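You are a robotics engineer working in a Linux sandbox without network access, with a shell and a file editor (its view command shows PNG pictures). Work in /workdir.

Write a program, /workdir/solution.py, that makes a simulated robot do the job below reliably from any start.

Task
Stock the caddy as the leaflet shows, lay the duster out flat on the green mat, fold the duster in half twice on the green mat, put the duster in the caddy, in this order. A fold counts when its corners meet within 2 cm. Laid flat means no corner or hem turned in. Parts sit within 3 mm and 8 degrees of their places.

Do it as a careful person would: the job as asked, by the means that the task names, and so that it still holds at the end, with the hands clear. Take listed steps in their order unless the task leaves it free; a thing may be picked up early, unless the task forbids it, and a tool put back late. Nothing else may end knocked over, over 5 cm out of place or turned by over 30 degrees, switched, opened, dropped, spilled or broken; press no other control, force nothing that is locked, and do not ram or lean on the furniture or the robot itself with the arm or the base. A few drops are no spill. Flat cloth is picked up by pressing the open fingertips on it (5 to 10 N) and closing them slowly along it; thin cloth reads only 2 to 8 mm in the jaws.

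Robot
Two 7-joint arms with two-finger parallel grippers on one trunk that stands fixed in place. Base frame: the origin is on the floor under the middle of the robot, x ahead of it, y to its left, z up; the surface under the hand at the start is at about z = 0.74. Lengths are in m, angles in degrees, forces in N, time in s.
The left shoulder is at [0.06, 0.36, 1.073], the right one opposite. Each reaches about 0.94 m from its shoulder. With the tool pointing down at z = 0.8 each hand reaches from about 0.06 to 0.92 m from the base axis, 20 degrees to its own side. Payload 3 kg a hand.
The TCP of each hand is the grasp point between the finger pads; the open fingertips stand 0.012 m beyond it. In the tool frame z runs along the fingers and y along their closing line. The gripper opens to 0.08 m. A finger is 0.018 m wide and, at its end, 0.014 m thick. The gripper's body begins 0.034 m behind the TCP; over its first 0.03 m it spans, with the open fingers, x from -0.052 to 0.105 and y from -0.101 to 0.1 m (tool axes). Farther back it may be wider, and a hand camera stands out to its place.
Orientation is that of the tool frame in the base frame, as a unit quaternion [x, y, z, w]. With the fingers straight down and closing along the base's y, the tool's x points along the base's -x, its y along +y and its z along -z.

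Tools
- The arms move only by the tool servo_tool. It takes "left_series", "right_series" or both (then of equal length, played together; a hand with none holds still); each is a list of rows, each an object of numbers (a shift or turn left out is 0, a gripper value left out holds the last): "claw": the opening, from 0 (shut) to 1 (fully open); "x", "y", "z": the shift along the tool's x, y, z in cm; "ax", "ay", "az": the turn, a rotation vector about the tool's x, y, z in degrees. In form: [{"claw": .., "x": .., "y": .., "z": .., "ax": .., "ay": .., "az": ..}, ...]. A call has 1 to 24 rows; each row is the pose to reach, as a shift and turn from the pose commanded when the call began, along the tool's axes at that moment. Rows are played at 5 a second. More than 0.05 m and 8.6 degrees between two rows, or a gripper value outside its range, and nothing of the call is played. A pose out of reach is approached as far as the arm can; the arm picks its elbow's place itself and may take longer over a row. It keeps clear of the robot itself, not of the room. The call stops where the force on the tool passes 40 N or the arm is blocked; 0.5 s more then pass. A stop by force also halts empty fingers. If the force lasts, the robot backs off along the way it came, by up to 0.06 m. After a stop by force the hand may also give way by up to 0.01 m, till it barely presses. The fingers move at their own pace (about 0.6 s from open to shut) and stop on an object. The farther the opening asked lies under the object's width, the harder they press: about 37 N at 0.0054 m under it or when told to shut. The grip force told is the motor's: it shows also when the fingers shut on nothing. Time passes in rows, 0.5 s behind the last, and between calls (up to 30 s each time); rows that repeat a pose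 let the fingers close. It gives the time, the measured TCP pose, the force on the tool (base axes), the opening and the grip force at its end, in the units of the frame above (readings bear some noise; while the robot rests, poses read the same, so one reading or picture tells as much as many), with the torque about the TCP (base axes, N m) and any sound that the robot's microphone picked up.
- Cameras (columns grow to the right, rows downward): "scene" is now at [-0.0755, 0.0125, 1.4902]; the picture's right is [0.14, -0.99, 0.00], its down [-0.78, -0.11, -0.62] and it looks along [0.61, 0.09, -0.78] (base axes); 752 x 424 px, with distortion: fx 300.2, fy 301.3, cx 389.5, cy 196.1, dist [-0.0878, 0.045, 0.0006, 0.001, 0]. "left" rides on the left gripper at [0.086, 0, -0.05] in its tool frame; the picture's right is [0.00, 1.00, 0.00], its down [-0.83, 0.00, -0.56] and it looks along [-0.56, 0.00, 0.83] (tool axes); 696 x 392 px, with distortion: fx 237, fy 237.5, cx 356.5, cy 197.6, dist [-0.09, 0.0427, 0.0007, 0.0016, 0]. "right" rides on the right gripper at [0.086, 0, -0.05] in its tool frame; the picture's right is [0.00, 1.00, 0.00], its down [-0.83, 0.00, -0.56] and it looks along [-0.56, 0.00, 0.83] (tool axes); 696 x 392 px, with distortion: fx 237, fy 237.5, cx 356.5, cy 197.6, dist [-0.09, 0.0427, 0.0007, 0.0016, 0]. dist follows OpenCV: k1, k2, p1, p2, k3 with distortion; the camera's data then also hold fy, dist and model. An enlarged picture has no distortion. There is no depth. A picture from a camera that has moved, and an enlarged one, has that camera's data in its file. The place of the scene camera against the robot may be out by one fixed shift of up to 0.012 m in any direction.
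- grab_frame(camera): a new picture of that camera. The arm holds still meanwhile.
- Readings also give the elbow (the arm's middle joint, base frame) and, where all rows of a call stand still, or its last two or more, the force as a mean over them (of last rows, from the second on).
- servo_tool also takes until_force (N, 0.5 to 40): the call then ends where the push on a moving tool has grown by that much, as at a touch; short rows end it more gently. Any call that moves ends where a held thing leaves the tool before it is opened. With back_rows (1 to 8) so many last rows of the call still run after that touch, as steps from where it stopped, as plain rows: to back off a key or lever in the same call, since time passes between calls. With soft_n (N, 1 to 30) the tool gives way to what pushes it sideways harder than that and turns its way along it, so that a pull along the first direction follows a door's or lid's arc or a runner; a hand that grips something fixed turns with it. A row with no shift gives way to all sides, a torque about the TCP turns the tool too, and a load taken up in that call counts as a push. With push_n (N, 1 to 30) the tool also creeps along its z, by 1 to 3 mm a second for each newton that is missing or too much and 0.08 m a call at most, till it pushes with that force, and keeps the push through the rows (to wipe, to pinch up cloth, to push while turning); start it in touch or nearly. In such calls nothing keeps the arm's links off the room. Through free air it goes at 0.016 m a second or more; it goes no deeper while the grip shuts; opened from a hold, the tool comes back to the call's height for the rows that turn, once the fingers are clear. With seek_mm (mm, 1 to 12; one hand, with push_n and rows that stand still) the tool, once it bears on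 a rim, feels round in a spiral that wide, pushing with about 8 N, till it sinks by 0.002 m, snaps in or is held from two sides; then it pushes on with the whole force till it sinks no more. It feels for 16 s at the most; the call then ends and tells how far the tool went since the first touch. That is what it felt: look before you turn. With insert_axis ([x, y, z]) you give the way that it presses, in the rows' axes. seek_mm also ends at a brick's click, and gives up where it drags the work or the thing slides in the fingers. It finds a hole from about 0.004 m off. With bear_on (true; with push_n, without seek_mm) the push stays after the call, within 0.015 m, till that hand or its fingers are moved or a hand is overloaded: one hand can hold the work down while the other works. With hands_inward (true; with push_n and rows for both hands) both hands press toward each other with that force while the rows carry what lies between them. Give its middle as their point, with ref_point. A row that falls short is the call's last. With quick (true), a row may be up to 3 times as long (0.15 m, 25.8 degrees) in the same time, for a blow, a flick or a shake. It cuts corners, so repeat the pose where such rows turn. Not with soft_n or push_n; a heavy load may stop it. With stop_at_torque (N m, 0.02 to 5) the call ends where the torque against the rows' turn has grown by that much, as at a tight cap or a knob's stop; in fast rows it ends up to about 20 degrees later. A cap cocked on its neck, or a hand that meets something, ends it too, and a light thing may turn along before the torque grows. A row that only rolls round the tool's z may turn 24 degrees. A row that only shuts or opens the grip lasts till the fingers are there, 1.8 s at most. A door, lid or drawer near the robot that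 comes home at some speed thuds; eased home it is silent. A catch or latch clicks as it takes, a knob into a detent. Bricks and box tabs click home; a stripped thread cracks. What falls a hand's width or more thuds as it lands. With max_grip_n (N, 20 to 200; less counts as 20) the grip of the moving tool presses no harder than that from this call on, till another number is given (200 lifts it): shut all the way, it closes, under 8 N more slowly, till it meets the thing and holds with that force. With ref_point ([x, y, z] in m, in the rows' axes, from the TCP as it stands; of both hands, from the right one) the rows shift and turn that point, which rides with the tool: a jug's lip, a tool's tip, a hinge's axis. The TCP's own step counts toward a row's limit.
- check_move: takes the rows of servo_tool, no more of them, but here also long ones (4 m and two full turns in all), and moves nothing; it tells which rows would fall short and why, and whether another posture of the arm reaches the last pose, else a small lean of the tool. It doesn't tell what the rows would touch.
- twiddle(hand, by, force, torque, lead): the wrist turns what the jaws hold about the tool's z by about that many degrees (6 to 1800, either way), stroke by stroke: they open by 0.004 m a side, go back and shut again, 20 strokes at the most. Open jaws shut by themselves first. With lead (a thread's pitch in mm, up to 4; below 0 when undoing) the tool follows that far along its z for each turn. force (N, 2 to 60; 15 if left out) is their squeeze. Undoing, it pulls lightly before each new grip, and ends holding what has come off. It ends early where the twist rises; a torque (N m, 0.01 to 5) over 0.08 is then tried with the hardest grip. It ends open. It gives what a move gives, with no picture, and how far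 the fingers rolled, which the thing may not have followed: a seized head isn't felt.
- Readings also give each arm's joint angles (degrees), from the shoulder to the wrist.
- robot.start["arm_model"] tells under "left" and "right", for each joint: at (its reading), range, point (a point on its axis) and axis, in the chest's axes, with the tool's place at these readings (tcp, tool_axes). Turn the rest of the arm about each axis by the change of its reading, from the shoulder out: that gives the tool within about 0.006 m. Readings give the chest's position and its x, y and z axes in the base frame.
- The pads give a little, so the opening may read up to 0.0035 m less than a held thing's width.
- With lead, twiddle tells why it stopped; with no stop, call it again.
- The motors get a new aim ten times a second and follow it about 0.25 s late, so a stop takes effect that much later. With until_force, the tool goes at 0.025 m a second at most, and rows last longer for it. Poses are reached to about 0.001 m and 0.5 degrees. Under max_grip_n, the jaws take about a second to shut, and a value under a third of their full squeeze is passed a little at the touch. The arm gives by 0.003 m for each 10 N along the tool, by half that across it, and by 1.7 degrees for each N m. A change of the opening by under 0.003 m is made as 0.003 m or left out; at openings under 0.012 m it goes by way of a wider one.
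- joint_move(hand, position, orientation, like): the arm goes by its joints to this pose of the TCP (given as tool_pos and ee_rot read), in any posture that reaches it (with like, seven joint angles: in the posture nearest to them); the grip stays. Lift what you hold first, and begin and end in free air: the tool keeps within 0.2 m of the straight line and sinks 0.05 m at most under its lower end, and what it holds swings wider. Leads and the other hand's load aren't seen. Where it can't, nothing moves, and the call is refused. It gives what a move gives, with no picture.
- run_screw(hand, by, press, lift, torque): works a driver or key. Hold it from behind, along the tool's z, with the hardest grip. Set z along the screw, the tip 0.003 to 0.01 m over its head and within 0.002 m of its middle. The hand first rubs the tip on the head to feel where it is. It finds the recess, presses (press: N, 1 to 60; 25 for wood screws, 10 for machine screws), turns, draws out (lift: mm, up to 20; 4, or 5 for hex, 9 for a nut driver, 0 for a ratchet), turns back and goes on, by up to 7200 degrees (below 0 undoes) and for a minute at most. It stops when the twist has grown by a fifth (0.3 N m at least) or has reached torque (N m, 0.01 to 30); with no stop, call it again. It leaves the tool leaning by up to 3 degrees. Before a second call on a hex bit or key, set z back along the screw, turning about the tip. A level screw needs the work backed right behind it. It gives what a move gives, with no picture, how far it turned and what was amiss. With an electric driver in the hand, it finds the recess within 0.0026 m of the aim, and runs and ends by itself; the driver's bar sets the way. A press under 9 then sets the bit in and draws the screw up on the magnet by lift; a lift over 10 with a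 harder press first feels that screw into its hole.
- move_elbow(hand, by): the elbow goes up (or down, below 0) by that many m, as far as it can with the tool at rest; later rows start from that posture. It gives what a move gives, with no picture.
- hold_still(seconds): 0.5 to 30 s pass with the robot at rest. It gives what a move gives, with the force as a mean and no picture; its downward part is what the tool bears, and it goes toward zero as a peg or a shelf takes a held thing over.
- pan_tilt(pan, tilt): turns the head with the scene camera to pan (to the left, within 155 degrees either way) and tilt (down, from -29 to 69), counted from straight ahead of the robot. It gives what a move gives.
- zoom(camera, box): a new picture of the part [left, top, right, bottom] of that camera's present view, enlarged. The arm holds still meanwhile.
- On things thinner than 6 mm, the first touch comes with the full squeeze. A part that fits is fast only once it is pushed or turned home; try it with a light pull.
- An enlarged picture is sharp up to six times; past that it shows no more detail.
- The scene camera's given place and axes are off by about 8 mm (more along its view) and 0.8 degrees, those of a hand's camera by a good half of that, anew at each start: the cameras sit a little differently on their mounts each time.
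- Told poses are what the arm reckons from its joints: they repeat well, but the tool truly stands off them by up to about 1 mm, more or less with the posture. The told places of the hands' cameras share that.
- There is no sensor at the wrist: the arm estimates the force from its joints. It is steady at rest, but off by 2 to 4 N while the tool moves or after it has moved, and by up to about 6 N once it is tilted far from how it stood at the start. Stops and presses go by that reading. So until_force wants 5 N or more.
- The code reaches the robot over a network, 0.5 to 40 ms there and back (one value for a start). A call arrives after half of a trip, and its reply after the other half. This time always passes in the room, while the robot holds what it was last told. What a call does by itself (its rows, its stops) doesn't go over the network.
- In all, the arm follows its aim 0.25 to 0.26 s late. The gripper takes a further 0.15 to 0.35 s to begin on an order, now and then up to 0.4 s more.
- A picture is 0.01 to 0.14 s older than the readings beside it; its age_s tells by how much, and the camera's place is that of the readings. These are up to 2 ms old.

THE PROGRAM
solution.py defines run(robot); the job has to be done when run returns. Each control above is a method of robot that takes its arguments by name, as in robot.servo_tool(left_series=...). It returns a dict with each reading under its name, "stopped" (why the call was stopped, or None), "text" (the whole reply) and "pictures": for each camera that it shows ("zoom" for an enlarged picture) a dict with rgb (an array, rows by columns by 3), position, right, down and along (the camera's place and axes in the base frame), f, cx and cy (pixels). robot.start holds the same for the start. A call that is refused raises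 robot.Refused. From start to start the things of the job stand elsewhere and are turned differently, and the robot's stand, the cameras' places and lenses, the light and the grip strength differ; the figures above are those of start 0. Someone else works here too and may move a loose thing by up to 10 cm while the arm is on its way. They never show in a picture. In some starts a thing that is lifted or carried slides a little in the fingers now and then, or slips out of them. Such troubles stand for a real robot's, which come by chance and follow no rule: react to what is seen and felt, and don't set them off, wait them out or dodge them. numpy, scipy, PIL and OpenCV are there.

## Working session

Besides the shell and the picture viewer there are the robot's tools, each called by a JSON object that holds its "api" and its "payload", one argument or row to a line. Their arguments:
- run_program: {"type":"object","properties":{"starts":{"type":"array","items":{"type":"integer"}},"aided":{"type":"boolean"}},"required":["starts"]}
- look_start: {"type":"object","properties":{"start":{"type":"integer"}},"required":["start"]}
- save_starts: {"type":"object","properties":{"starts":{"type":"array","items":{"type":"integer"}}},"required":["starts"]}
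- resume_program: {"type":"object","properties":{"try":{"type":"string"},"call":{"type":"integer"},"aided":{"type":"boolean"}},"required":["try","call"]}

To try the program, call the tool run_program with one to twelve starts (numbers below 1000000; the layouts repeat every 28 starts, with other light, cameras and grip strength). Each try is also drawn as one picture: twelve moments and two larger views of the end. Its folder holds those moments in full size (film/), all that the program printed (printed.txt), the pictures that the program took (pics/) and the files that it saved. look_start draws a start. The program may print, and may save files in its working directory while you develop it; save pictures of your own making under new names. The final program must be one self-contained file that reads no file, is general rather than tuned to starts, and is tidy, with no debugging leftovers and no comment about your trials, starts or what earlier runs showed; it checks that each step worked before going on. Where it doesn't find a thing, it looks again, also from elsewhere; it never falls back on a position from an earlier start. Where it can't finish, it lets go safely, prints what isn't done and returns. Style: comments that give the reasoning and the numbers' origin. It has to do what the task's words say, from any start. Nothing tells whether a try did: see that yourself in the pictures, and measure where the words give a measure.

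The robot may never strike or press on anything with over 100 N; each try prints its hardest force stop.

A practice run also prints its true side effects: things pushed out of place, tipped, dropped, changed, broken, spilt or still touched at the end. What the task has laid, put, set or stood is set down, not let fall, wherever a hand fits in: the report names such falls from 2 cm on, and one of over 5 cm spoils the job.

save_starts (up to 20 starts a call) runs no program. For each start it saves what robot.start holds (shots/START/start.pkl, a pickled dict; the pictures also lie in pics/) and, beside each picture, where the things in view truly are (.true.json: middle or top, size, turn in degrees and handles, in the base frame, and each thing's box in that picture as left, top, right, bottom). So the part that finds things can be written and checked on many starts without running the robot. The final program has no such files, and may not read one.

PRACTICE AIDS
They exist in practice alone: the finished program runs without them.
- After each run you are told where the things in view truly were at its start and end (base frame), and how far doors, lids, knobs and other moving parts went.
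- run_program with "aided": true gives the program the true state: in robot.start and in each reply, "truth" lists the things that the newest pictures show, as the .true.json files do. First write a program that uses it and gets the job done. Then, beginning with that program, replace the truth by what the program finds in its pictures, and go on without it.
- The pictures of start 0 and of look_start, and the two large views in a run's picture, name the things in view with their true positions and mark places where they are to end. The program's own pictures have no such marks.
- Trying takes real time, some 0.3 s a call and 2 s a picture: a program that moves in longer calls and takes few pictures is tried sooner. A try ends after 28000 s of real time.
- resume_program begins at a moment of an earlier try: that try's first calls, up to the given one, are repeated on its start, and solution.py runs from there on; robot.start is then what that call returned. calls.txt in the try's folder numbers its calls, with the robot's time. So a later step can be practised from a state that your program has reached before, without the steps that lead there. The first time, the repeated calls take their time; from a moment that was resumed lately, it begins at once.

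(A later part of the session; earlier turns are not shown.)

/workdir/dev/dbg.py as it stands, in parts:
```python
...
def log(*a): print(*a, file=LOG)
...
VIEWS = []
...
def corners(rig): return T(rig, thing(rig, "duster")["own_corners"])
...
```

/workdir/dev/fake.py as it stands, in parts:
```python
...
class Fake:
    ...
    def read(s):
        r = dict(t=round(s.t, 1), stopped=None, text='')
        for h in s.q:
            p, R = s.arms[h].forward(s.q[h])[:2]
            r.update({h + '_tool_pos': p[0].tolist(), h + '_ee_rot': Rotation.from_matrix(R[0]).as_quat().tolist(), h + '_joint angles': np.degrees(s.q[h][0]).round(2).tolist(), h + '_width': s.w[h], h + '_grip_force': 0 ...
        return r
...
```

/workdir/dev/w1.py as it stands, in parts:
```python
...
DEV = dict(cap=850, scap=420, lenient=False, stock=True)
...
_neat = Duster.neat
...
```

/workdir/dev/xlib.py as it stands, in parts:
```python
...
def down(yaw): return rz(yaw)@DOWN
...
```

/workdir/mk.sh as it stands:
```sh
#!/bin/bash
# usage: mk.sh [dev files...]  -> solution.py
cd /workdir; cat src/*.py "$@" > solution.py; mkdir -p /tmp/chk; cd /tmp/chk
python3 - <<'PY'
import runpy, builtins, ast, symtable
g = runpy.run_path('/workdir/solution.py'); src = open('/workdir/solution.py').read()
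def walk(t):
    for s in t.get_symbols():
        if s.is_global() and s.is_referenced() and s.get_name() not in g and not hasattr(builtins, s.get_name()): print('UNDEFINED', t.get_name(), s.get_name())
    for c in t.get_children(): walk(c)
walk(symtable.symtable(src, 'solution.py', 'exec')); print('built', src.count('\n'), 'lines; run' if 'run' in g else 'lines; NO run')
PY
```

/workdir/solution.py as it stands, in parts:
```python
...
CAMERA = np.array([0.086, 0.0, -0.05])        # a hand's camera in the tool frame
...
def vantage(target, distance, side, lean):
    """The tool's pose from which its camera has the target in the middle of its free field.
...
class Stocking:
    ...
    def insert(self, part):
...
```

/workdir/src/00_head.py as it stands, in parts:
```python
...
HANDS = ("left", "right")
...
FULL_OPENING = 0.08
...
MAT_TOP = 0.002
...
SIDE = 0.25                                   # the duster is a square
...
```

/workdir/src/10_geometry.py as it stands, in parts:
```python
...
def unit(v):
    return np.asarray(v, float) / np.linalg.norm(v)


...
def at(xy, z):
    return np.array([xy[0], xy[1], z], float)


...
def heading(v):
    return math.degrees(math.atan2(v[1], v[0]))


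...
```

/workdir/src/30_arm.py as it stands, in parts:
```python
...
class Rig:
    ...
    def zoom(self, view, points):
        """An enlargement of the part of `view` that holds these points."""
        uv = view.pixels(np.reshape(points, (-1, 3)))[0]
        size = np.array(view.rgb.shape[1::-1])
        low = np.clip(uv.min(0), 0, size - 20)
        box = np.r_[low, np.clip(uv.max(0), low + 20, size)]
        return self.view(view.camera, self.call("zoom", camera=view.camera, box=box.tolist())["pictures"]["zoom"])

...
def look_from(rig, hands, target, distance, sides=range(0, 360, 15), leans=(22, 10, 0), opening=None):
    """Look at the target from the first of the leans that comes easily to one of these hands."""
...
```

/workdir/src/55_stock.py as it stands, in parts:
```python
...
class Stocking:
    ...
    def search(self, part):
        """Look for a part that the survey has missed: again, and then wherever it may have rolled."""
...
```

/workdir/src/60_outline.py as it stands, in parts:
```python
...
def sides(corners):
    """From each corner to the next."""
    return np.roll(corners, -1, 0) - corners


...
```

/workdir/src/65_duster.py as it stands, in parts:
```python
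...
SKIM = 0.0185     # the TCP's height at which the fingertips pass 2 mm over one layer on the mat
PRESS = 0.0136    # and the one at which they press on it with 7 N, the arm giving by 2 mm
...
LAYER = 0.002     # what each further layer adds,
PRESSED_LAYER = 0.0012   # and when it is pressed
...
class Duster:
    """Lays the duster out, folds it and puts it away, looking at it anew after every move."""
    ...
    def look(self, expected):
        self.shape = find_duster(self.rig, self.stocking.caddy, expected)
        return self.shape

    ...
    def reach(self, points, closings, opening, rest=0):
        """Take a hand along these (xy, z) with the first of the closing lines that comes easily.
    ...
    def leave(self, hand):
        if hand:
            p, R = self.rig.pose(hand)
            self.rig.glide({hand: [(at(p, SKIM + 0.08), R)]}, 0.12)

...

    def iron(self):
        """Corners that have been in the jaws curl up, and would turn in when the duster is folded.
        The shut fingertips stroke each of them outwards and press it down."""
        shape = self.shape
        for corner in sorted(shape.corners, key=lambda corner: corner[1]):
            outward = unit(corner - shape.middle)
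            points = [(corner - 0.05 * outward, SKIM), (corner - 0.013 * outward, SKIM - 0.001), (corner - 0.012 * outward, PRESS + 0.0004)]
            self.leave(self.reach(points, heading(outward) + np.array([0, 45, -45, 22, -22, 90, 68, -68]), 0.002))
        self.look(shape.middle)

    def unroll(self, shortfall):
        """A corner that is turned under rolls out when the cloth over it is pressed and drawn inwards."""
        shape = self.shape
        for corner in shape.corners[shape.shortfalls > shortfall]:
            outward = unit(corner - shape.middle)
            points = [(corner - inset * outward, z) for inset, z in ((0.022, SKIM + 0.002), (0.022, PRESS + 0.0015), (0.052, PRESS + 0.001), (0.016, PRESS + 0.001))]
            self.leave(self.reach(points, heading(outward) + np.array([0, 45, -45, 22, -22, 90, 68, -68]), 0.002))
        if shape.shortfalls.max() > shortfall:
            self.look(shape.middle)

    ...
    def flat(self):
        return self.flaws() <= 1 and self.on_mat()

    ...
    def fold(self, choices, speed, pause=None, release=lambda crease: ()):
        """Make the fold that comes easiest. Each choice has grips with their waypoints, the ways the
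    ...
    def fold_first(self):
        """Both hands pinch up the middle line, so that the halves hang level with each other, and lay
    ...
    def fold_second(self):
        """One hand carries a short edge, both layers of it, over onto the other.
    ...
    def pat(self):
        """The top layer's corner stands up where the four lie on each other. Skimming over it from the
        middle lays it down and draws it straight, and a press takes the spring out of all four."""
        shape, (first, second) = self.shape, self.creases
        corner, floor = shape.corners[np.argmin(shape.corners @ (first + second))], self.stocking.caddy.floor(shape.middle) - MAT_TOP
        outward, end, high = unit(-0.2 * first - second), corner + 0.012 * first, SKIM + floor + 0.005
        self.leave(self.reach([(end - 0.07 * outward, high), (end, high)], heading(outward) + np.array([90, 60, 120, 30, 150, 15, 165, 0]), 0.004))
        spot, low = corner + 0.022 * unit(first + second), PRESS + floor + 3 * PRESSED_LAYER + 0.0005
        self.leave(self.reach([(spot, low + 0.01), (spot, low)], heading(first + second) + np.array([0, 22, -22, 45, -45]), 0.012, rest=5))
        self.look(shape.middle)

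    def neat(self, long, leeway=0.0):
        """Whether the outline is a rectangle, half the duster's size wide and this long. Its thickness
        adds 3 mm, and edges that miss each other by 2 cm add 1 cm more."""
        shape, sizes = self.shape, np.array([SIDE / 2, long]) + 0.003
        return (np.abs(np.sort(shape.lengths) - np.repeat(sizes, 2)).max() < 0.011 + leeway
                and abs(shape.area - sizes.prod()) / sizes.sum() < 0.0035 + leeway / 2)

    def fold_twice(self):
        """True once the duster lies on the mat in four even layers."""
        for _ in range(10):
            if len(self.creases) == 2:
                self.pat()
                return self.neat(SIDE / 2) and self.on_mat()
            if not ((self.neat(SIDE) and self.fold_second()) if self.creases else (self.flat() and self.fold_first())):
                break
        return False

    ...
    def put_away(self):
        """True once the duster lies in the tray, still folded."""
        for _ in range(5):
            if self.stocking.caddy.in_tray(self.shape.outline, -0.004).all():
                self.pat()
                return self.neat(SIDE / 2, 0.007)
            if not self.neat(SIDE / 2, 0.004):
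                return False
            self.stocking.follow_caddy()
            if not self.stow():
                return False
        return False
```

```bash
cd /workdir && cut -c1-175 runs/084_start71/log.txt | grep -v "truth\|tips" | head -90; head -c 1500 runs/084_start71/calls.txt
```

```text
VARIANT 2 stock=False, cap=720, sync2=True, trials=[("closed",0),("open",0,dict(tilt=25)),("crease",0),("open",1)]
fine [0.4863 0.1675 0.74  ] -0.10687183594584275 [ 0.0014 -0.0011  0.0092 -0.005   0.0016  0.0053]
STOCKING FAILED skipped
  39.1 best_place guitar polish bottle -> [117. 469.   1.] score 0.58 up True err [-0.   0.6  0.9] tilt 0 
  39.1 best_place fret oil bottle -> [-72. 446.   1.] score 0.45 up True err [-0.9  2.   1.5] tilt 0 
  39.1 best_place string wax stick -> [215. 385.   1.] score 0.96 up True err [-0.1  1.   0.5] tilt 0 
  39.1 best_place soundhole humidifier -> [193. 286.   1.] score 0.95 up True err [-0.9  1.3  0.9] tilt 0 
  39.1 best_place brass slide -> [ 67. 472.  -0.] score 0.60 up True err [-0.1  1.5 -0.2] tilt 0 
  39.1 best_place graphite tube -> [-149.  388.    1.] score 0.77 up True err [-1.   0.8  0.9] tilt 0 
  39.1 survey  -> None 
second [0.4863 0.1675 0.74  ] -0.10687183594584275 [-0.003   0.0016 -0.0089 -0.0069  0.0066  0.0084]
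  95.0 call 44 LOOK area 0.300 mid [327. -50.] sides [162. 159. 155. 107.] short [10. 29. 10. 15.] real 143
        plan 1 span 0.000->0.000 KITE cost 4.6 (45, [0.0, 0.0], 0.1) cpu 2.3
        pinch left True w 1.9 z 14.4 F [1. 1. 1.] open 28
 112.5 call 51 take True [('left', [260.0, 1.0], 'slide', 1.9)]
        let go  [('left', 1.9, [106.0, 107.0, 21.0])]
 134.1 call 61 LOOK area 0.471 mid [ -7. -17.] sides [153. 303. 167. 204.] short [41. 16. 18. 26.] real 245
        plan 2 span 0.287->0.323 TRI cost 1.7 (45, [0.02, -0.04], 1.9) cpu 4.1
        pinch right True w 1.7 z 15.1 F [-1.  1.  4.] open 31
        pinch left True w 2.2 z 16.3 F [-1.  1.  3.] open 28
 177.8 call 77 take True [('right', [-94.0, -110.0], 'slide', 1.7), ('left', [104.0, 97.0], 'slide', 2.2)]
        let go span 0.305 [('right', 1.7, [189.0, -85.0, 21.0]), ('left', 2.2, [-27.0, 131.0, 21.0])]
 211.1 call 90 LOOK area 0.523 mid [41. -7.] sides [242.  15. 379. 280.] short [ 7. 15. 27. 41.] real 377
        peel
 225.8 call 98 LOOK area 0.462 mid [48. -1.] sides [138. 338. 173. 147.] short [14.  9. 18. 16.] real 395
        plan 2 span 0.181->0.323 SQUARE cost 2.9 (0, [0.018, 0.009], 2.0) cpu 5.0
        pinch right True w 2.4 z 15.8 F [-2.  1.  1.] open 31
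        pinch left True w 1.9 z 15.8 F [-2.  0.  2.] open 31
 274.3 call 116 take True [('right', [1.0, -51.0], 'slide', 2.4), ('left', [-18.0, 129.0], 'slide', 1.9)]
   call 118 servo_tool | stopped in row 12 (left hand): the force on the tool changed by as much as was asked; the commanded pose now lies on the row's line, as far along as t
        let go span 0.218 [('right', 2.2, [108.0, -101.0, 48.0]), ('left', 1.9, [108.0, 117.0, 47.0])]
 299.6 call 126 LOOK area 0.383 mid [ 56. -36.] sides [200. 105. 113. 304.] short [ 7. 12. 32.  1.] real 510
        plan 2 span 0.216->0.323 SQUARE cost 2.0 (168, [0.0, 0.009], 1.4) cpu 3.2
        pinch right True w 2.2 z 15.9 F [-0.  1.  4.] open 31
        pinch left True w 7.2 z 15.8 F [-1.  1.  3.] open 28
 336.1 call 139 take True [('right', [106.0, -104.0], 'slide', 2.2), ('left', [98.0, 111.0], 'slide', 7.2)]
   call 141 servo_tool | stopped in row 7 (right hand): the force on the tool changed by as much as was asked; the commanded pose now lies on the row's line, as far along as t
        let go span 0.220 [('right', 2.2, [-110.0, -81.0, 47.0]), ('left', 2.2, [-65.0, 134.0, 49.0])]
 368.7 call 153 LOOK area 0.887 mid [-18. -10.] sides [229. 255. 224. 239.] short [ 2.  5. 24.  1.] real 608
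        smooth
 463.6 call 190 LOOK area 0.868 mid [-41.  -7.] sides [215. 255. 219. 245.] short [ 2.  5. 18.  3.] real 703
        plan 2 span 0.186->0.186 SQUARE cost 0.2 (168, [0.0, 0.009], 1.4) cpu 3.8
        pinch right True w 7.2 z 15.0 F [ 0. -1. -0.] open 33
        pinch left True w 6.5 z 16.0 F [1. 0. 2.] open 33
 511.0 call 205 take True [('right', [3.0, -127.0], 'slide', 7.2), ('left', [68.0, 46.0], 'slide', 6.5)]
        let go span 0.186 [('right', 7.2, [-108.0, -63.0, 49.0]), ('left', 1.7, [-68.0, 119.0, 48.0])]
 542.2 call 219 LOOK area 1.031 mid [11.  3.] sides [255. 253. 256. 252.] short [ 3. 11.  1.  0.] real 821
        smooth
 553.6 call 226 LOOK area 1.040 mid [14.  0.] sides [256. 256. 254. 253.] short [2. 2. 2. 0.] real 836
 564.3 call 233 LOOK area 1.036 mid [ 1. -0.] sides [258. 251. 256. 252.] short [4. 2. 1. 2.] real 848
        iron
 622.1 call 256 LOOK area 1.044 mid [2. 1.] sides [256. 254. 256. 254.] short [2. 0. 1. 1.] real 903
 636.0 call 264 LOOK area 1.041 mid [-0. -1.] sides [257. 252. 255. 254.] short [3. 0. 1. 1.] real 917
FLAT 264
        plan fold [(6, [1.0, -0.3], 0.1, -3.7), (5, [1.0, -0.3], 0.1, -2.4), (7, [1.0, -0.3], 0.1, -2.1)]
        pinch right True w 2.2 z 15.2 F [-0.  0.  3.] open 44
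        pinch left True w 1.9 z 15.4 F [-1. -0.  2.] open 44
 683.6 call 281 take True [('right', [-30.0, -99.0], 'tip', 2.2), ('left', [29.0, 99.0], 'tip', 1.9)]
        let go span 0.207 [('right', 2.2, [25.0, -116.0, 48.0]), ('left', 1.9, [84.0, 83.0, 49.0])]
 712.6 call 294 LOOK area 0.531 mid [14. -5.] sides [127. 253. 129. 264.] short [4. 1. 1. 5.] real 1015
FOLD1 294 [ 0.9596 -0.2815]
RESULT NOT NEAT (0.25,) area 0.531 [127. 253. 129. 264.]
        plan 1 span 0.000->0.000 KITE cost 0.0 (45, [0.0, 0.0], 0.1) cpu 1.1
        pinch left True w 1.7 z 16.0 F [2. 0. 3.] open 44
 726.9 call 301 take True [('left', [78.0, 79.0], 'tip', 1.7)]
        let go  [('left', 1.7, [105.0, 106.0, 21.0])]
 748.5 call 311 LOOK area 0.435 mid [26. 15.] sides [146. 302. 117. 186.] short [ 5. 34. 13. 13.] real 1110
real 1115
1 5.8 s servo_tool
2 7.1 s servo_tool
3 9.1 s joint_move
4 12.0 s servo_tool
5 12.0 s grab_frame
6 14.2 s servo_tool
7 14.2 s grab_frame
8 17.1 s servo_tool
9 17.1 s grab_frame
10 20.1 s servo_tool
11 20.1 s grab_frame
12 22.8 s servo_tool
13 22.9 s grab_frame
14 28.4 s servo_tool
15 31.2 s servo_tool
16 31.2 s grab_frame
17 31.2 s zoom
18 33.0 s servo_tool
19 33.0 s grab_frame
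20 33.0 s zoom
21 36.4 s servo_tool
22 36.4 s grab_frame
23 36.5 s zoom
24 39.1 s servo_tool
25 39.1 s grab_frame
26 39.1 s zoom
27 61.7 s servo_tool
28 67.1 s servo_tool
29 68.4 s servo_tool
30 68.4 s grab_frame
31 70.6 s servo_tool
32 70.6 s grab_frame
33 73.6 s servo_tool
34 73.6 s grab_frame
35 76.6 s servo_tool
36 76.6 s grab_frame
37 79.2 s servo_tool
38 79.3 s grab_frame
39 85.2 s servo_tool
40 88.8 s servo_tool
41 94.3 s servo_tool
42 95.0 s servo_tool
43 95.1 s grab_frame
44 95.1 s zoom
45 102.2 s servo_tool
46 103.5 s servo_tool
47 104.8 s servo_tool
48 106.1 s servo_tool
49 110.7 s servo_tool
50 111.8 s servo_tool
51 112.5 s servo_tool
52 117.8 s servo_tool
53 119.7 s servo_tool
54 125.0 s servo_tool
55 126.6 s servo_tool
56 128.3 s servo_tool
57 130.0 s servo_tool
58 131.5 s servo_tool
59 134.1 s servo_tool
60 134.1 s grab_frame
61 134.2 s zoom
62 144.2 s servo_tool
63 149.5 s servo_tool
64 151.2 s servo_tool
65 152.9 s joint_move
66 158.3 s servo_tool
67 159.6 s joint_move
68 160.9 s servo_tool
69 162.0 s servo_tool
70 163.5 s servo_tool
71 168.0 s servo_tool
72 169.1 s servo_tool
73 169.8
```

```bash
cd /workdir && cat > dev/f1.py <<'EOF'
import sys,re,glob,ast,numpy as np
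for run in sys.argv[1:]:
    for d in sorted(glob.glob('runs/%s_start*' % run), key=lambda s: int(s.split('start')[1])):
        try: L=open(d+'/log.txt').read().split('\n')
        except: continue
        for i,l in enumerate(L):
            if l.startswith('FOLD1'):
                j=max(k for k in range(i) if 'LOOK area' in L[k]); m=re.search(r'(\[\[.*\]\]) gaps',L[j+1])
                if not m: continue
                K=np.array(ast.literal_eval(m.group(1)),float); u=np.array([float(x) for x in re.findall(r'-?\d*\.\d*',l.split('[')[1])]); v=np.array([-u[1],u[0]])
                o=np.argsort(K[:,:2]@v); out=[]
                for a,b in (o[:2],o[2:]):
                    if K[a,2]>K[b,2]: a,b=b,a
                    D=K[b]-K[a]; out.append('(%3d,%3d,z%2d)'%(D[:2]@u,D[:2]@v,K[b,2]))
                nxt=[x for x in L[i+1:] if x.startswith('RESULT') and ('pat' in x or 'press' in x or 'NOT' in x)][:1]
                print(d[5:].ljust(12),*out,re.search(r'area [\d.]+',L[j]).group(0),re.search(r'sides.*\]',L[j]).group(0),'|',nxt[0][7:75] if nxt else '')
EOF
python3 dev/f1.py 079 080 081 082 084
```

```text
079_start0   (  8,  1,z19) ( -3, -3,z20) area 0.519 sides [127. 258. 127. 256.] short [1. 5. 9. 1.] | 
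079_start2   ( -4, 25,z21) (  0, 10,z 5) area 0.530 sides [125. 259. 128. 268.] short [10.  0.  3.  1.] | 
079_start3   ( 10, -8,z14) (  4, -7,z16) area 0.520 sides [128. 255. 123. 263.] short [11.  1.  1.  2.] | 
079_start5   (  0,  3,z 6) (  0, -2,z14) area 0.516 sides [125. 255. 128. 257.] short [0. 3. 3. 1.] | 
079_start7   ( -8, -8,z16) (  0, -3,z17) area 0.521 sides [128. 257. 126. 257.] short [1. 6. 2. 1.] | 
079_start9   ( -2,  0,z10) (  3,  2,z17) area 0.518 sides [128. 256. 126. 255.] short [3. 0. 1. 2.] | 
079_start11  ( -4,  0,z13) ( -9,  4,z15) area 0.532 sides [130. 258. 129. 258.] short [3. 1. 0. 5.] | 
079_start14  ( -1,  5,z14) (  1,  3,z13) area 0.523 sides [126. 256. 128. 259.] short [0. 2. 3. 0.] | 
079_start15  (  3, 19,z28) ( 10,-13,z 7) area 0.517 sides [127. 254. 125. 257.] short [1. 0. 4. 0.] | 
079_start20  ( -4,  3,z12) ( -3,  4,z19) area 0.528 sides [129. 256. 129. 259.] short [5. 1. 1. 7.] | 
079_start23  (  1,  1,z16) ( -7, -2,z13) area 0.528 sides [129. 260. 129. 255.] short [8. 0. 1. 0.] | 
080_start8   (  0, 16,z15) (  4,  8,z14) area 0.527 sides [128. 253. 128. 266.] short [8. 1. 1. 6.] | NOT NEAT (0.25,) area 0.527 [128. 253. 128. 266.]
080_start10  ( 14, 14,z 3) (  1,-15,z24) area 0.523 sides [126. 256. 128. 258.] short [4. 1. 1. 7.] |   press[0.028, 0.006] gap 34 (33) (0,0,z3) (-14,-14,z3) (1,-14,z5) (
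080_start12  ( 22,-14,z 8) (  1, 15,z 4) area 0.542 sides [124. 267. 135. 262.] short [ 0.  6. 15.  3.] | NOT NEAT (0.25,) area 0.542 [124. 267. 135. 262.]
080_start14  ( -1,  5,z 4) (  1, -9,z25) area 0.523 sides [130. 261. 127. 252.] short [3. 3. 0. 6.] |   press[0.024, 0] gap 15 (15) (0,0,z3) (0,5,z4) (-6,-8,z5) (-5,-5,z1
080_start16  ( -2,  3,z 7) (  5,  0,z19) area 0.527 sides [130. 258. 127. 256.] short [1. 5. 2. 1.] |   press[0.004, 0] gap 8 (8) (0,0,z3) (0,2,z3) (-2,4,z3) (-1,7,z7) ar
080_start21  (  0, -6,z 4) (  1, -3,z17) area 0.520 sides [127. 258. 128. 254.] short [1. 3. 6. 1.] |   press[0.028, 0.006] gap 15 (13) (0,0,z3) (-1,3,z5) (-2,5,z11) (-1,
080_start25  (  9, -2,z26) ( 11,  0,z12) area 0.512 sides [126. 256. 124. 256.] short [7. 1. 1. 1.] |   press[0.024, 0] gap 14 (7) (0,0,z3) (0,-2,z7) (-6,0,z14) (-7,1,z15
081_start31  ( -1, -2,z11) ( -1,  2,z 5) area 0.529 sides [128. 260. 130. 254.] short [1. 0. 1. 2.] |   press[0.012, 0] gap 10 (10) (0,0,z6) (-1,-1,z8) (-7,-7,z8) (-6,-7,
081_start36  (  3,  5,z 3) (  0, -4,z13) area 0.517 sides [125. 256. 126. 254.] short [1. 2. 1. 3.] |   press[0.012, 0] gap 22 (18) (0,0,z2) (-1,-7,z3) (-8,9,z3) (-7,9,z1
081_start38  ( -5,  1,z12) (  2,  2,z 3) area 0.530 sides [128. 257. 129. 261.] short [2. 0. 0. 8.] |   press[0.012, 0] gap 14 (6) (0,0,z4) (-4,1,z7) (-6,2,z13) (-4,3,z17
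081_start40  ( -1,  0,z 7) (  1, -2,z 6) area 0.523 sides [129. 257. 126. 255.] short [2. 0. 1. 2.] |   press[0.012, 0] gap 14 (8) (0,0,z3) (-1,1,z4) (-5,5,z10) (-5,7,z15
081_start49  (  0,  3,z 6) (  3,  0,z19) area 0.529 sides [129. 257. 128. 259.] short [3. 0. 3. 5.] |   press[0.012, 0] gap 14 (9) (0,0,z3) (0,0,z3) (-4,-7,z3) (0,1,z14) 
082_start56  ( -2,  3,z20) ( -4,  0,z18) area 0.520 sides [127. 258. 123. 259.] short [1. 2. 1. 1.] |   pat gap 10 (8) (0,0,z5) (-7,0,z7) (-5,-4,z7) (0,-3,z13) area 0.268
082_start57  (  1, -6,z17) (  1,  6,z 9) area 0.528 sides [128. 261. 127. 257.] short [0. 5. 4. 0.] |   pat gap 198 (198) (0,0,z7) (-2,4,z6) (13,-1,z9) (-25,193,z3) area 
082_start57  (  0,  1,z20) (  0,  3,z12) area 0.513 sides [129. 252. 120. 259.] short [3. 2. 1. 1.] |   pat gap 8 (8) (0,0,z4) (-1,0,z6) (-3,-6,z7) (1,-8,z6) area 0.268 [
082_start70  ( -2, -2,z 9) ( -1,-11,z 4) area 0.522 sides [126. 259. 128. 254.] short [0. 2. 1. 0.] |   pat gap 12 (12) (0,0,z3) (0,12,z4) (-2,4,z3) (-1,8,z9) area 0.264 
082_start71  (  1, -8,z14) (  1, 11,z 3) area 0.518 sides [126. 259. 125. 255.] short [0. 4. 2. 2.] |   pat gap 20 (19) (0,0,z3) (-3,9,z3) (-3,6,z3) (-5,18,z10) area 0.26
082_start76  (  1,  0,z 3) (  0, -7,z16) area 0.521 sides [127. 257. 126. 256.] short [4. 0. 1. 4.] |   pat gap 16 (13) (0,0,z3) (-2,0,z4) (0,-13,z3) (0,-12,z14) area 0.2
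084_start31  ( -2,  3,z 9) ( -2,  4,z10) area 0.531 sides [127. 258. 130. 259.] short [4. 1. 0. 1.] |   pat gap 16 (15) (0,0,z4) (-2,2,z3) (-6,-10,z3) (5,-1,z9) area 0.27
084_start36  (  0,  0,z23) (-12, 13,z13) area 0.527 sides [128. 258. 129. 255.] short [1. 0. 3. 0.] |   pat gap 155 (154) (0,0,z6) (-12,-10,z6) (0,-12,z12) (-31,139,z2) a
084_start38  (  0,  3,z15) (  4,  4,z 3) area 0.527 sides [129. 258. 127. 256.] short [4. 1. 1. 4.] |   pat gap 12 (12) (0,0,z6) (-2,5,z10) (0,2,z11) (3,11,z8) area 0.267
084_start40  (  4,  2,z 6) ( -2,  0,z 8) area 0.528 sides [130. 258. 126. 256.] short [3. 0. 0. 1.] |   pat gap 17 (12) (0,0,z6) (-3,-2,z7) (-11,1,z5) (-6,9,z18) area 0.2
084_start53  ( -2,  4,z 8) (  1,  4,z 5) area 0.528 sides [129. 259. 128. 256.] short [2. 3. 1. 8.] |   pat gap 22 (19) (0,0,z3) (-6,9,z6) (12,4,z16) (4,9,z9) area 0.271 
084_start57  ( -3,  7,z19) (  0, -2,z14) area 0.508 sides [128. 258. 121. 254.] short [1. 0. 2. 4.] |   pat gap 35 (34) (0,0,z3) (-1,0,z5) (14,-29,z3) (-2,-34,z8) area 0.
084_start71  (  0, -5,z15) (  1,  6,z 3) area 0.531 sides [127. 253. 129. 264.] short [4. 1. 1. 5.] | NOT NEAT (0.25,) area 0.531 [127. 253. 129. 264.]
084_start76  (  0,  0,z 5) (  0, -1,z13) area 0.528 sides [129. 258. 126. 258.] short [2. 1. 0. 3.] |   pat gap 23 (23) (0,0,z3) (-1,2,z3) (4,-10,z11) (1,12,z16) area 0.2
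```

```bash
cd /workdir && python3 - <<'EOF'
p='src/65_duster.py'; s=open(p).read()
i=s.index('    def iron(self):'); j=s.index('    def unroll(self, shortfall):')
s=s[:i]+'''    def iron(self):
        """Loose corners curl up where they have been in the jaws or been dragged, and would turn in at
        the next fold. The shut fingertips stroke each of them outwards and press it down."""
        shape, under = self.shape, len(self.creases)
        skim, press = SKIM + under * LAYER, PRESS + under * PRESSED_LAYER + 0.0004
        for k in np.argsort(shape.corners[:, 1]):
            corner, outward = shape.corners[k], unit(unit(shape.sides[k - 1]) - unit(shape.sides[k]))
            if all(outward @ crease < 0 for crease in self.creases):
                points = [(corner - 0.055 * outward, skim), (corner - 0.013 * outward, skim - 0.001), (corner - 0.012 * outward, press)]
                self.leave(self.reach(points, heading(outward) + np.array([0, 45, -45, 22, -22, 90, 68, -68]), 0.002))
        self.look(shape.middle)

'''+s[j:]
s=s.replace('''            if not ((self.neat(SIDE) and self.fold_second()) if self.creases else (self.flat() and self.fold_first())):
                break
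''','''            if not ((self.neat(SIDE, 0.002) and self.fold_second()) if self.creases else (self.flat() and self.fold_first())):
                break
            if len(self.creases) == 1 and not self.misses and self.neat(SIDE, 0.01):
                self.iron()
''')
s=s.replace('''                self.pat()
                return self.neat(SIDE / 2, 0.007)''','''                return self.neat(SIDE / 2, 0.007)''')
s=s.replace('''        shape, (first, second) = self.shape, self.creases
        corner, floor = shape.corners[np.argmin(shape.corners @ (first + second))], self.stocking.caddy.floor(shape.middle) - MAT_TOP
        outward, end, high = unit(-0.2 * first - second), corner + 0.012 * first, SKIM + floor + 0.005
''','''        shape, (first, second) = self.shape, self.creases
        corner = shape.corners[np.argmin(shape.corners @ (first + second))]
        outward, end, high = unit(-0.2 * first - second), corner + 0.012 * first, SKIM + 0.005
''').replace("PRESS + floor + 3 * PRESSED_LAYER + 0.0005","PRESS + 3 * PRESSED_LAYER + 0.0005")
open(p,'w').write(s)
EOF
grep -n "floor" src/*.py; cat src/45_caddy.py | sed -n 1,70p; grep -n "def follow_caddy" -A22 src/55_stock.py; ls dev; sed -n 1,40p dev/t52.py
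```

```text
src/00_head.py:32:FELT = 0.006                                  # height of the caddy's floor
src/20_camera.py:87:    """High on the mat, and about nil on all that borders on it: grey table, wood, floor, duster."""
src/45_caddy.py:37:    def floor(self, points):
src/50_parts.py:207:    spots[:, 2] = caddy.floor(spots)
src/50_parts.py:237:        placed = settle(Placed(part, feet[i], axes[i], 0 if fallen else caddy.floor(feet[i]) - feet[i, 2]), views)
src/55_stock.py:147:            # Seen across the table's near edge, a part doesn't stand out from the floor and the robot.
src/55_stock.py:358:        lowest = self.caddy.floor(placed.point(stature(part) / 2)) + 0.0165

# ------------------------------------------------------------------------ caddy and leaflet

class Caddy:
    """Where the caddy stands. Its own x runs from the tray to the row of holes."""

    TRAY_MIDDLE, TRAY_HALF = np.array([-0.025, 0.0]), np.array([0.097, 0.099])

    def __init__(self, middle, turn):
        self.middle, self.turn = np.array(middle, float), turn

    def place(self, local, z):
        local = np.asarray(local)
        xy = self.middle + local @ spin(self.turn)[:2, :2].T
        return np.concatenate([xy, np.full(local.shape[:-1] + (1,), z)], -1)

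    def hole(self, part):
        return self.place([HOLE_ROW, part.hole], RIM)

    def solids(self):
        """The rack with the holes, and the tray's three other walls."""
        pieces = {"rack": ([HOLE_ROW, 0], [0.028, CADDY_HALF[1]]), "near wall": ([0.003 - CADDY_HALF[0], 0], [0.003, CADDY_HALF[1]]),
                  "left wall": ([0, CADDY_HALF[1] - 0.003], [CADDY_HALF[0], 0.003]),
                  "right wall": ([0, 0.003 - CADDY_HALF[1]], [CADDY_HALF[0], 0.003])}
        return {name: Solid(self.place(middle, RIM / 2), at(half, RIM / 2), spin(self.turn)) for name, (middle, half) in pieces.items()}

    def local(self, points):
        return (np.asarray(points)[..., :2] - self.middle) @ spin(self.turn)[:2, :2]

    def in_tray(self, points, margin=0.0):
        return (np.abs(self.local(points) - self.TRAY_MIDDLE) < self.TRAY_HALF - margin).all(-1)

    def walls(self, points, margin=0.0):
        """Which of the places are on the wood round the tray."""
        return (np.abs(self.local(points)) < CADDY_HALF + margin).all(-1) & ~self.in_tray(points, margin)

    def floor(self, points):
        """The height at which a thing would rest at each of these places."""
        on_mat = (np.abs(np.asarray(points)[..., :2]) < MAT_HALF).all(-1)
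        return np.select([self.in_tray(points), self.walls(points), on_mat], [FELT, RIM, MAT_TOP], 0.0)

    @classmethod
    def pattern(cls, local):
        """1 where the top of the caddy is wood, 0 in the tray, in the holes and around it."""
        wood = (np.abs(local) < CADDY_HALF).all(-1) & ~(np.abs(local - cls.TRAY_MIDDLE) < cls.TRAY_HALF).all(-1)
        for part in PARTS:
            wood &= np.linalg.norm(local - [HOLE_ROW, part.hole], axis=-1) > girth(part) + PLAY
        return wood.astype(np.float32)


def woodness(rgb):
    """High on the caddy's lit top; low in its holes, on felt, table and mat."""
    return np.clip(rgb[..., 0] - np.maximum(rgb[..., 2], 0.8 * rgb[..., 1]), 0, 45)


def caddy_in(views):
    """The caddy's rough place, by matching the pattern of its top; None if it isn't in view."""
    step = 0.003
    grid = level_grid([0.03, 0.25], [0.33, 0.42], RIM, step)
    total, count = np.zeros((2,) + grid.shape[:2], np.float32)
    for view in views:
        rgb, seen = view.colours(grid)
        total += np.minimum(woodness(rgb) / 20, 1) * seen
        count += seen
    image = total / np.maximum(count, 1)
    local = level_grid([0, 0], 0.15, 0, step)[..., :2]
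    best = 0.45, None
    for turn in np.arange(-40, 41, 2.0):
        pattern = Caddy.pattern(local @ spin(turn)[:2, :2])
        match = cv2.matchTemplate(image, pattern, cv2.TM_CCOEFF) / (pattern.var() * pattern.size)
106:    def follow_caddy(self):
107-        """Look whether the caddy, with no empty hole left to measure it by, has been moved."""
108-        view = look_from(self.rig, [self.hand], at(self.caddy.middle, 0), 0.42, opening=FULL_OPENING)
109-        caddy = caddy_in([view])
110-        if caddy and (length(caddy.middle - self.caddy.middle) > 0.008 or abs(caddy.turn - self.caddy.turn) > 4):
111-            self.set_caddy(caddy)
112-
113-    def search(self, part):
114-        """Look for a part that the survey has missed: again, and then wherever it may have rolled."""
115-        found, half = [], np.array([0.2, 0.18])
116-        for middle in np.array([[0, 0.02], [-0.08, 0.4], [0.16, 0.38], [0.28, 0.05], [0, 0.62]]):
117-            found += filter(None, [self.best_place(part, self.look_over(middle, half - 0.03)[1], middle, half)])
118-            if found and found[-1].score > self.PLAIN:
119-                break
120-        if not found:
121-            raise Unfinished("the %s can't be found" % part.name)
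122-        self.note(max(found, key=lambda placed: placed.score))
123-
124-    # Taking a part.
125-
126-    @staticmethod
127-    def gape(part, room=0.007):
128-        return 2 * (girth(part) + room)
b1.py
both.sh
c0.py
c1.py
c2.py
cal021.pkl
cl.py
cm.py
cs.py
cv.py
cz.py
dbg.py
e1.py
e2.py
e3.py
e4.py
e5.py
e6.py
e7.py
e8.py
e9.py
f1.py
fake.py
fg.py
fo.py
fv.py
fz.py
heaps.py
k0.py
k1.py
k10.py
k11.py
k12.py
k13.py
k2.py
k3.py
k4.py
k5.py
k6.py
k7.py
k8.py
k9.py
kc.py
nv.py
offline.py
ov.py
ov2.py
pv.py
r1.py
rows.py
s1.py
s2.py
s3.py
s4.py
s5.py
seq.py
sq.py
sum.py
t1.py
t10.py
t11.py
t12.py
t13.py
t2.py
t20.py
t21.py
t22.py
t23.py
t24.py
t25.py
t26.py
t27.py
t28.py
t29.py
t3.py
t30.py
t4.py
t40.py
t41.py
t42.py
t43.py
t44.py
t45.py
t5.py
t50.py
t51.py
t52.py
t53.py
t54.py
t6.py
t60.py
t61.py
t62.py
t63.py
t64.py
t7.py
t8.py
t9.py
tab.py
tab2.py
tb.py
tb2.py
tb3.py
tb4.py
tiles.py
variants.txt
w1.py
w2.py
w3.py
who.py
xlib.py
zv.py
src=open('/workdir/dev/t20.py').read().split("for n in map")[0]; exec(src)
os.chdir('/tmp')
for n in map(int,sys.argv[1:]):
    F,rig,s=setup2(n); d=Duster(rig,s); rig.n=0; d.has_cloth=lambda h: True; s.follow_caddy=lambda: None
    K=np.array([[-1,-1],[1,-1],[1,1],[-1,1]])
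    if hasattr(S,'LAST'): S.LAST.update(im=np.zeros((300,300,3),np.uint8),K=np.random.rand(4,3))
    S.thing=lambda *a: dict(own_corners=np.random.rand(4,3),lies_open=1,top_z=1)
    def look(e):
        c=d.creases
        d.shape=poly(K*.1275) if not c else poly(K*[.064,.1275]@np.array([c[0],leftward(c[0])])) if len(c)==1 else poly(K*.064@np.array(c)+([-.03,.31] if e[1]>.2 else 0))
        if not c: d.shape.shortfalls[1]=0.008
        return d.shape
    d.look=look; d.run(); print(n,'done',F.t,F.short[:3])
    # fallen parts
    s.seated=PARTS[:3]; [s.forget(p) for p in PARTS]; s.set_caddy(s.caddy); s.holds=lambda p:True
    for part,foot,dirn in ((PARTS[4],[0.0,0.3,0.018],20),(PARTS[4],[0.069,0.3,0.018],90),(PARTS[3],[0.06,0.25,0.0165],180),(PARTS[5],[-0.02,0.25,0.0135],0),(PARTS[5],[0.1,0.43,0.0075],170)):
        pl=Placed(part,foot,lying(dirn)); s.note(pl); rig.opening=lambda h:0.01; r=s.stand_up(pl); q=s.places.get(part.name); print(r,q and (q.foot.round(3),q.upright()),F.t,F.short[:3]); s.forget(part)
```

```bash
cd /workdir && cat > dev/w4.py <<'EOF'

# close views of the loose corners; another round after each stow
DEV.update(again=False, top=0.085, speed=0.07, close=True, extra=0.005)
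def closeups(d, tag):
    if not DEV["close"] or len(d.creases) != 2: return
    rig, s, (u, v) = d.rig, d.shape, d.creases
    c = s.corners[np.argmin(s.corners @ (u + v))]; out = unit(-u - v); target = at(c - 0.012 * out, 0.01)
    pts = [target + [x, y, z] for x in (-.035, .035) for y in (-.035, .035) for z in (-0.006, 0.012)]
    rig.tag = tag + " down"; rig.zoom(s.view if False else rig.look(s.view.camera), pts); VIEWS[-1]["creases"] = (u, v, c)
    rig.tag = tag + " oblique"
    view = look_from(rig, HANDS, target, 0.25, sides=heading(out) + np.arange(-45, 46, 15), leans=(-28, -20, -10), opening=FULL_OPENING)
    rig.zoom(view, pts); VIEWS[-1]["creases"] = (u, v, c); rig.tag = ""
_pat4 = Duster.pat
def pat4(self):
    _pat4(self)
    if _neat(self, SIDE / 2, 0.008): closeups(self, "mat")
Duster.pat = pat4
def neat4(self, long, leeway=0.0):
    if not _neat(self, long, leeway): log("RESULT NOT NEAT", long, leeway, "area %.3f" % (self.shape.area / SIDE ** 2), (self.shape.lengths * 1000).round())
    return _neat(self, long, leeway + DEV["extra"])
Duster.neat = neat4
_pa = Duster.put_away
def pa(self):
    r = _pa(self); log("RESULT put away", r, "t %.0f" % self.rig.last["t"])
    if r: closeups(self, "tray")
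    if r and DEV["again"] and self.rig.last["t"] < DEV["cap"] - 350:
        self.look(self.shape.middle); return False
    return r
Duster.put_away = pa
_f4 = Duster.fold
def f4(self, choices, speed, *a):
    if len(self.creases) == 2:
        speed = DEV["speed"]
        choices = [([(g, [(xy, z + DEV["top"] - 0.085 if z > 0.079 else z, t) for xy, z, t in steps]) for g, steps in moves], c, p) for moves, c, p in choices]
    return _f4(self, choices, speed, *a)
Duster.fold = f4
_iron4 = Duster.iron
def iron4(self):
    _iron4(self)
    if self.creases: log("FOLD1 ironed", self.creases[-1])
Duster.iron = iron4
EOF
cat > dev/variants.txt <<'EOF'
stock=False, cap=1150, again=True, top=0.075
stock=False, cap=1150, again=True, top=0.095
stock=False, cap=1150, again=True, top=0.065
stock=False, cap=1150, again=True, top=0.085
EOF
rm -rf ctr/*; ./mk.sh dev/dbg.py dev/k0.py dev/s5.py dev/w1.py dev/w2.py dev/w4.py && timeout 500 python3 dev/t52.py 7 2 2>&1 | tail -20; tail -30 /tmp/log.txt | cut -c1-200
```

```text
UNDEFINED top side
UNDEFINED top x
UNDEFINED top y
UNDEFINED top p
built 2562 lines; run
Traceback (most recent call last):
  File "/workdir/dev/t52.py", line 13, in <module>
    d.look=look; d.run(); print(n,'done',F.t,F.short[:3])
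                 ~~~~~^^
  File "/workdir/solution.py", line 2499, in drun
    if DEV["cloth"]: _drun(self)
                     ~~~~~^^^^^^
  File "/workdir/solution.py", line 1727, in run
    if self.fold_twice() and self.put_away():
       ~~~~~~~~~~~~~~~^^
  File "/workdir/solution.py", line 2192, in fold_twice
    self.pat()
    ~~~~~~~~^^
  File "/workdir/solution.py", line 2537, in pat4
    if _neat(self, SIDE / 2, 0.008): closeups(self, "mat")
                                     ~~~~~~~~^^^^^^^^^^^^^
  File "/workdir/solution.py", line 2530, in closeups
    rig.tag = tag + " down"; rig.zoom(s.view if False else rig.look(s.view.camera), pts); VIEWS[-1]["creases"] = (u, v, c)
                                                                    ^^^^^^^^^^^^^
AttributeError: 'NoneType' object has no attribute 'camera'
        iron
FLAT 28
        plan fold [(4, [1.0, -0.0], 0.1, 0.4), (12, [-1.0, -0.0], 0.1, 0.4), (6, [1.0, -0.0], 0.1, 0.8)]
        pinch right True w 0.0 z 14.6 F [0. 0. 0.] open 44
        pinch left True w 0.0 z 14.6 F [0. 0. 0.] open 44
 110.6 call 42 take True [('right', [0.0, -104.0], 'tip', 0.0), ('left', [0.0, 104.0], 'tip', 0.0)]
        let go span 0.210 [('right', 0.0, [22.0, -105.0, 49.0]), ('left', 0.0, [22.0, 105.0, 49.0])]
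FOLD1 49 [ 1. -0.]
        iron
FOLD1 ironed [ 1. -0.]
        plan fold [(0, [-0.0, 1.0], 0.1, -2.0), (1, [-0.0, 1.0], 0.1, 1.8), (4, [-0.0, -1.0], 0.9, 5.8)]
        pinch right True w 0.0 z 15.4 F [0. 0. 0.] open 36
 176.7 call 69 take True [('right', [-20.0, 100.0], 'slide', 0.0)]
        let go  [('right', 0.0, [-20.0, -95.0, 50.0])]
FOLD2 73 [-0.  1.]
RESULT fold2 gap 958 (914) (0,0,z-108) (-865,123,z-203) (-44,-279,z86) (-259,-297,z-74) area 0.262 [128, 128, 128, 128] [1, 0, 1, 1]
RESULT   pat gap 821 (747) (0,0,z5) (-291,72,z-186) (-447,100,z-308) (76,-433,z-649) area 0.262 [128, 128, 128, 128] [1, 0, 1, 1]
```

```bash
cd /workdir && python3 - <<'EOF'
p='dev/w4.py'; s=open(p).read()
s=s.replace('''    rig.tag = tag + " down"; rig.zoom(s.view if False else rig.look(s.view.camera), pts); VIEWS[-1]["creases"] = (u, v, c)
''','''    if s.view is None: return
    rig.tag = tag + " down"; rig.zoom(rig.look(s.view.camera), pts); VIEWS[-1]["creases"] = (u, v, c)
''')
s=s.replace("def closeups(d, tag):","def closeups(d, tag):\n    try: closeups_(d, tag)\n    except Exception as e: log('closeups failed', repr(e))\ndef closeups_(d, tag):")
open(p,'w').write(s)
EOF
./mk.sh dev/dbg.py dev/k0.py dev/s5.py dev/w1.py dev/w2.py dev/w4.py && timeout 500 python3 dev/t52.py 7 2 2>&1 | tail -20; tail -12 /tmp/log.txt | cut -c1-200; grep -n "def downward" -A6 src/10_geometry.py; python3 - <<'EOF'
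import sys,os; sys.path.insert(0,'/workdir'); os.chdir('/tmp')
from solution import *
p,R=vantage([0,0,0.01],0.25,30,-28); print(p, p+R@CAMERA, R[:,2])
EOF
rm -rf /workdir/ctr/*
```

```text
UNDEFINED top side
UNDEFINED top x
UNDEFINED top y
UNDEFINED top p
built 2566 lines; run
7 done 236.79999999999617 []
True (array([0.075, 0.08 , 0.01 ]), np.False_) 261.2999999999951 []
True (array([ 0.094, -0.023,  0.01 ]), np.False_) 282.8999999999942 []
True (array([-0.006,  0.082,  0.002]), np.True_) 307.99999999999307 []
True (array([0.   , 0.08 , 0.005]), np.False_) 328.3999999999922 []
True (array([ 0.086, -0.023,  0.006]), np.False_) 352.49999999999113 []
2 done 225.29999999999671 []
True (array([-0.011,  0.09 ,  0.01 ]), np.False_) 244.29999999999592 []
True (array([ 0.095, -0.022,  0.01 ]), np.False_) 265.899999999995 []
True (array([-0.005,  0.084,  0.002]), np.True_) 291.39999999999384 []
True (array([-0.   ,  0.08 ,  0.006]), np.False_) 311.599999999993 []
True (array([ 0.086, -0.023,  0.006]), np.False_) 339.5999999999917 []
 252.8 grasp brass slide -> True 
 252.8 pick_up brass slide -> along 
 265.9 stand_up brass slide -> True 
 274.2 grasp soundhole humidifier -> True 
 274.2 pick_up soundhole humidifier -> tipping 
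 291.4 stand_up soundhole humidifier -> True 
 300.5 grasp graphite tube -> True 
 300.5 pick_up graphite tube -> along 
 311.6 stand_up graphite tube -> True 
 324.6 grasp graphite tube -> True 
 324.6 pick_up graphite tube -> along 
 339.6 stand_up graphite tube -> True 
40:def downward(side, lean=0.0):
41-    """Tool axes with the fingers down and the camera towards the heading `side`.
42-
43-    `lean` tips the fingers towards the camera's side. It turns about the closing line, so both
44-    fingers stay level and can still grip an upright thing or press on the mat together."""
45-    return spin(side) @ spin(-lean, [0, 1, 0]) @ np.diag([1.0, -1.0, -1.0])
46-
[0.0798 0.0461 0.1669] [0.1659 0.0958 0.1707] [-0.4066 -0.2347 -0.8829]
```

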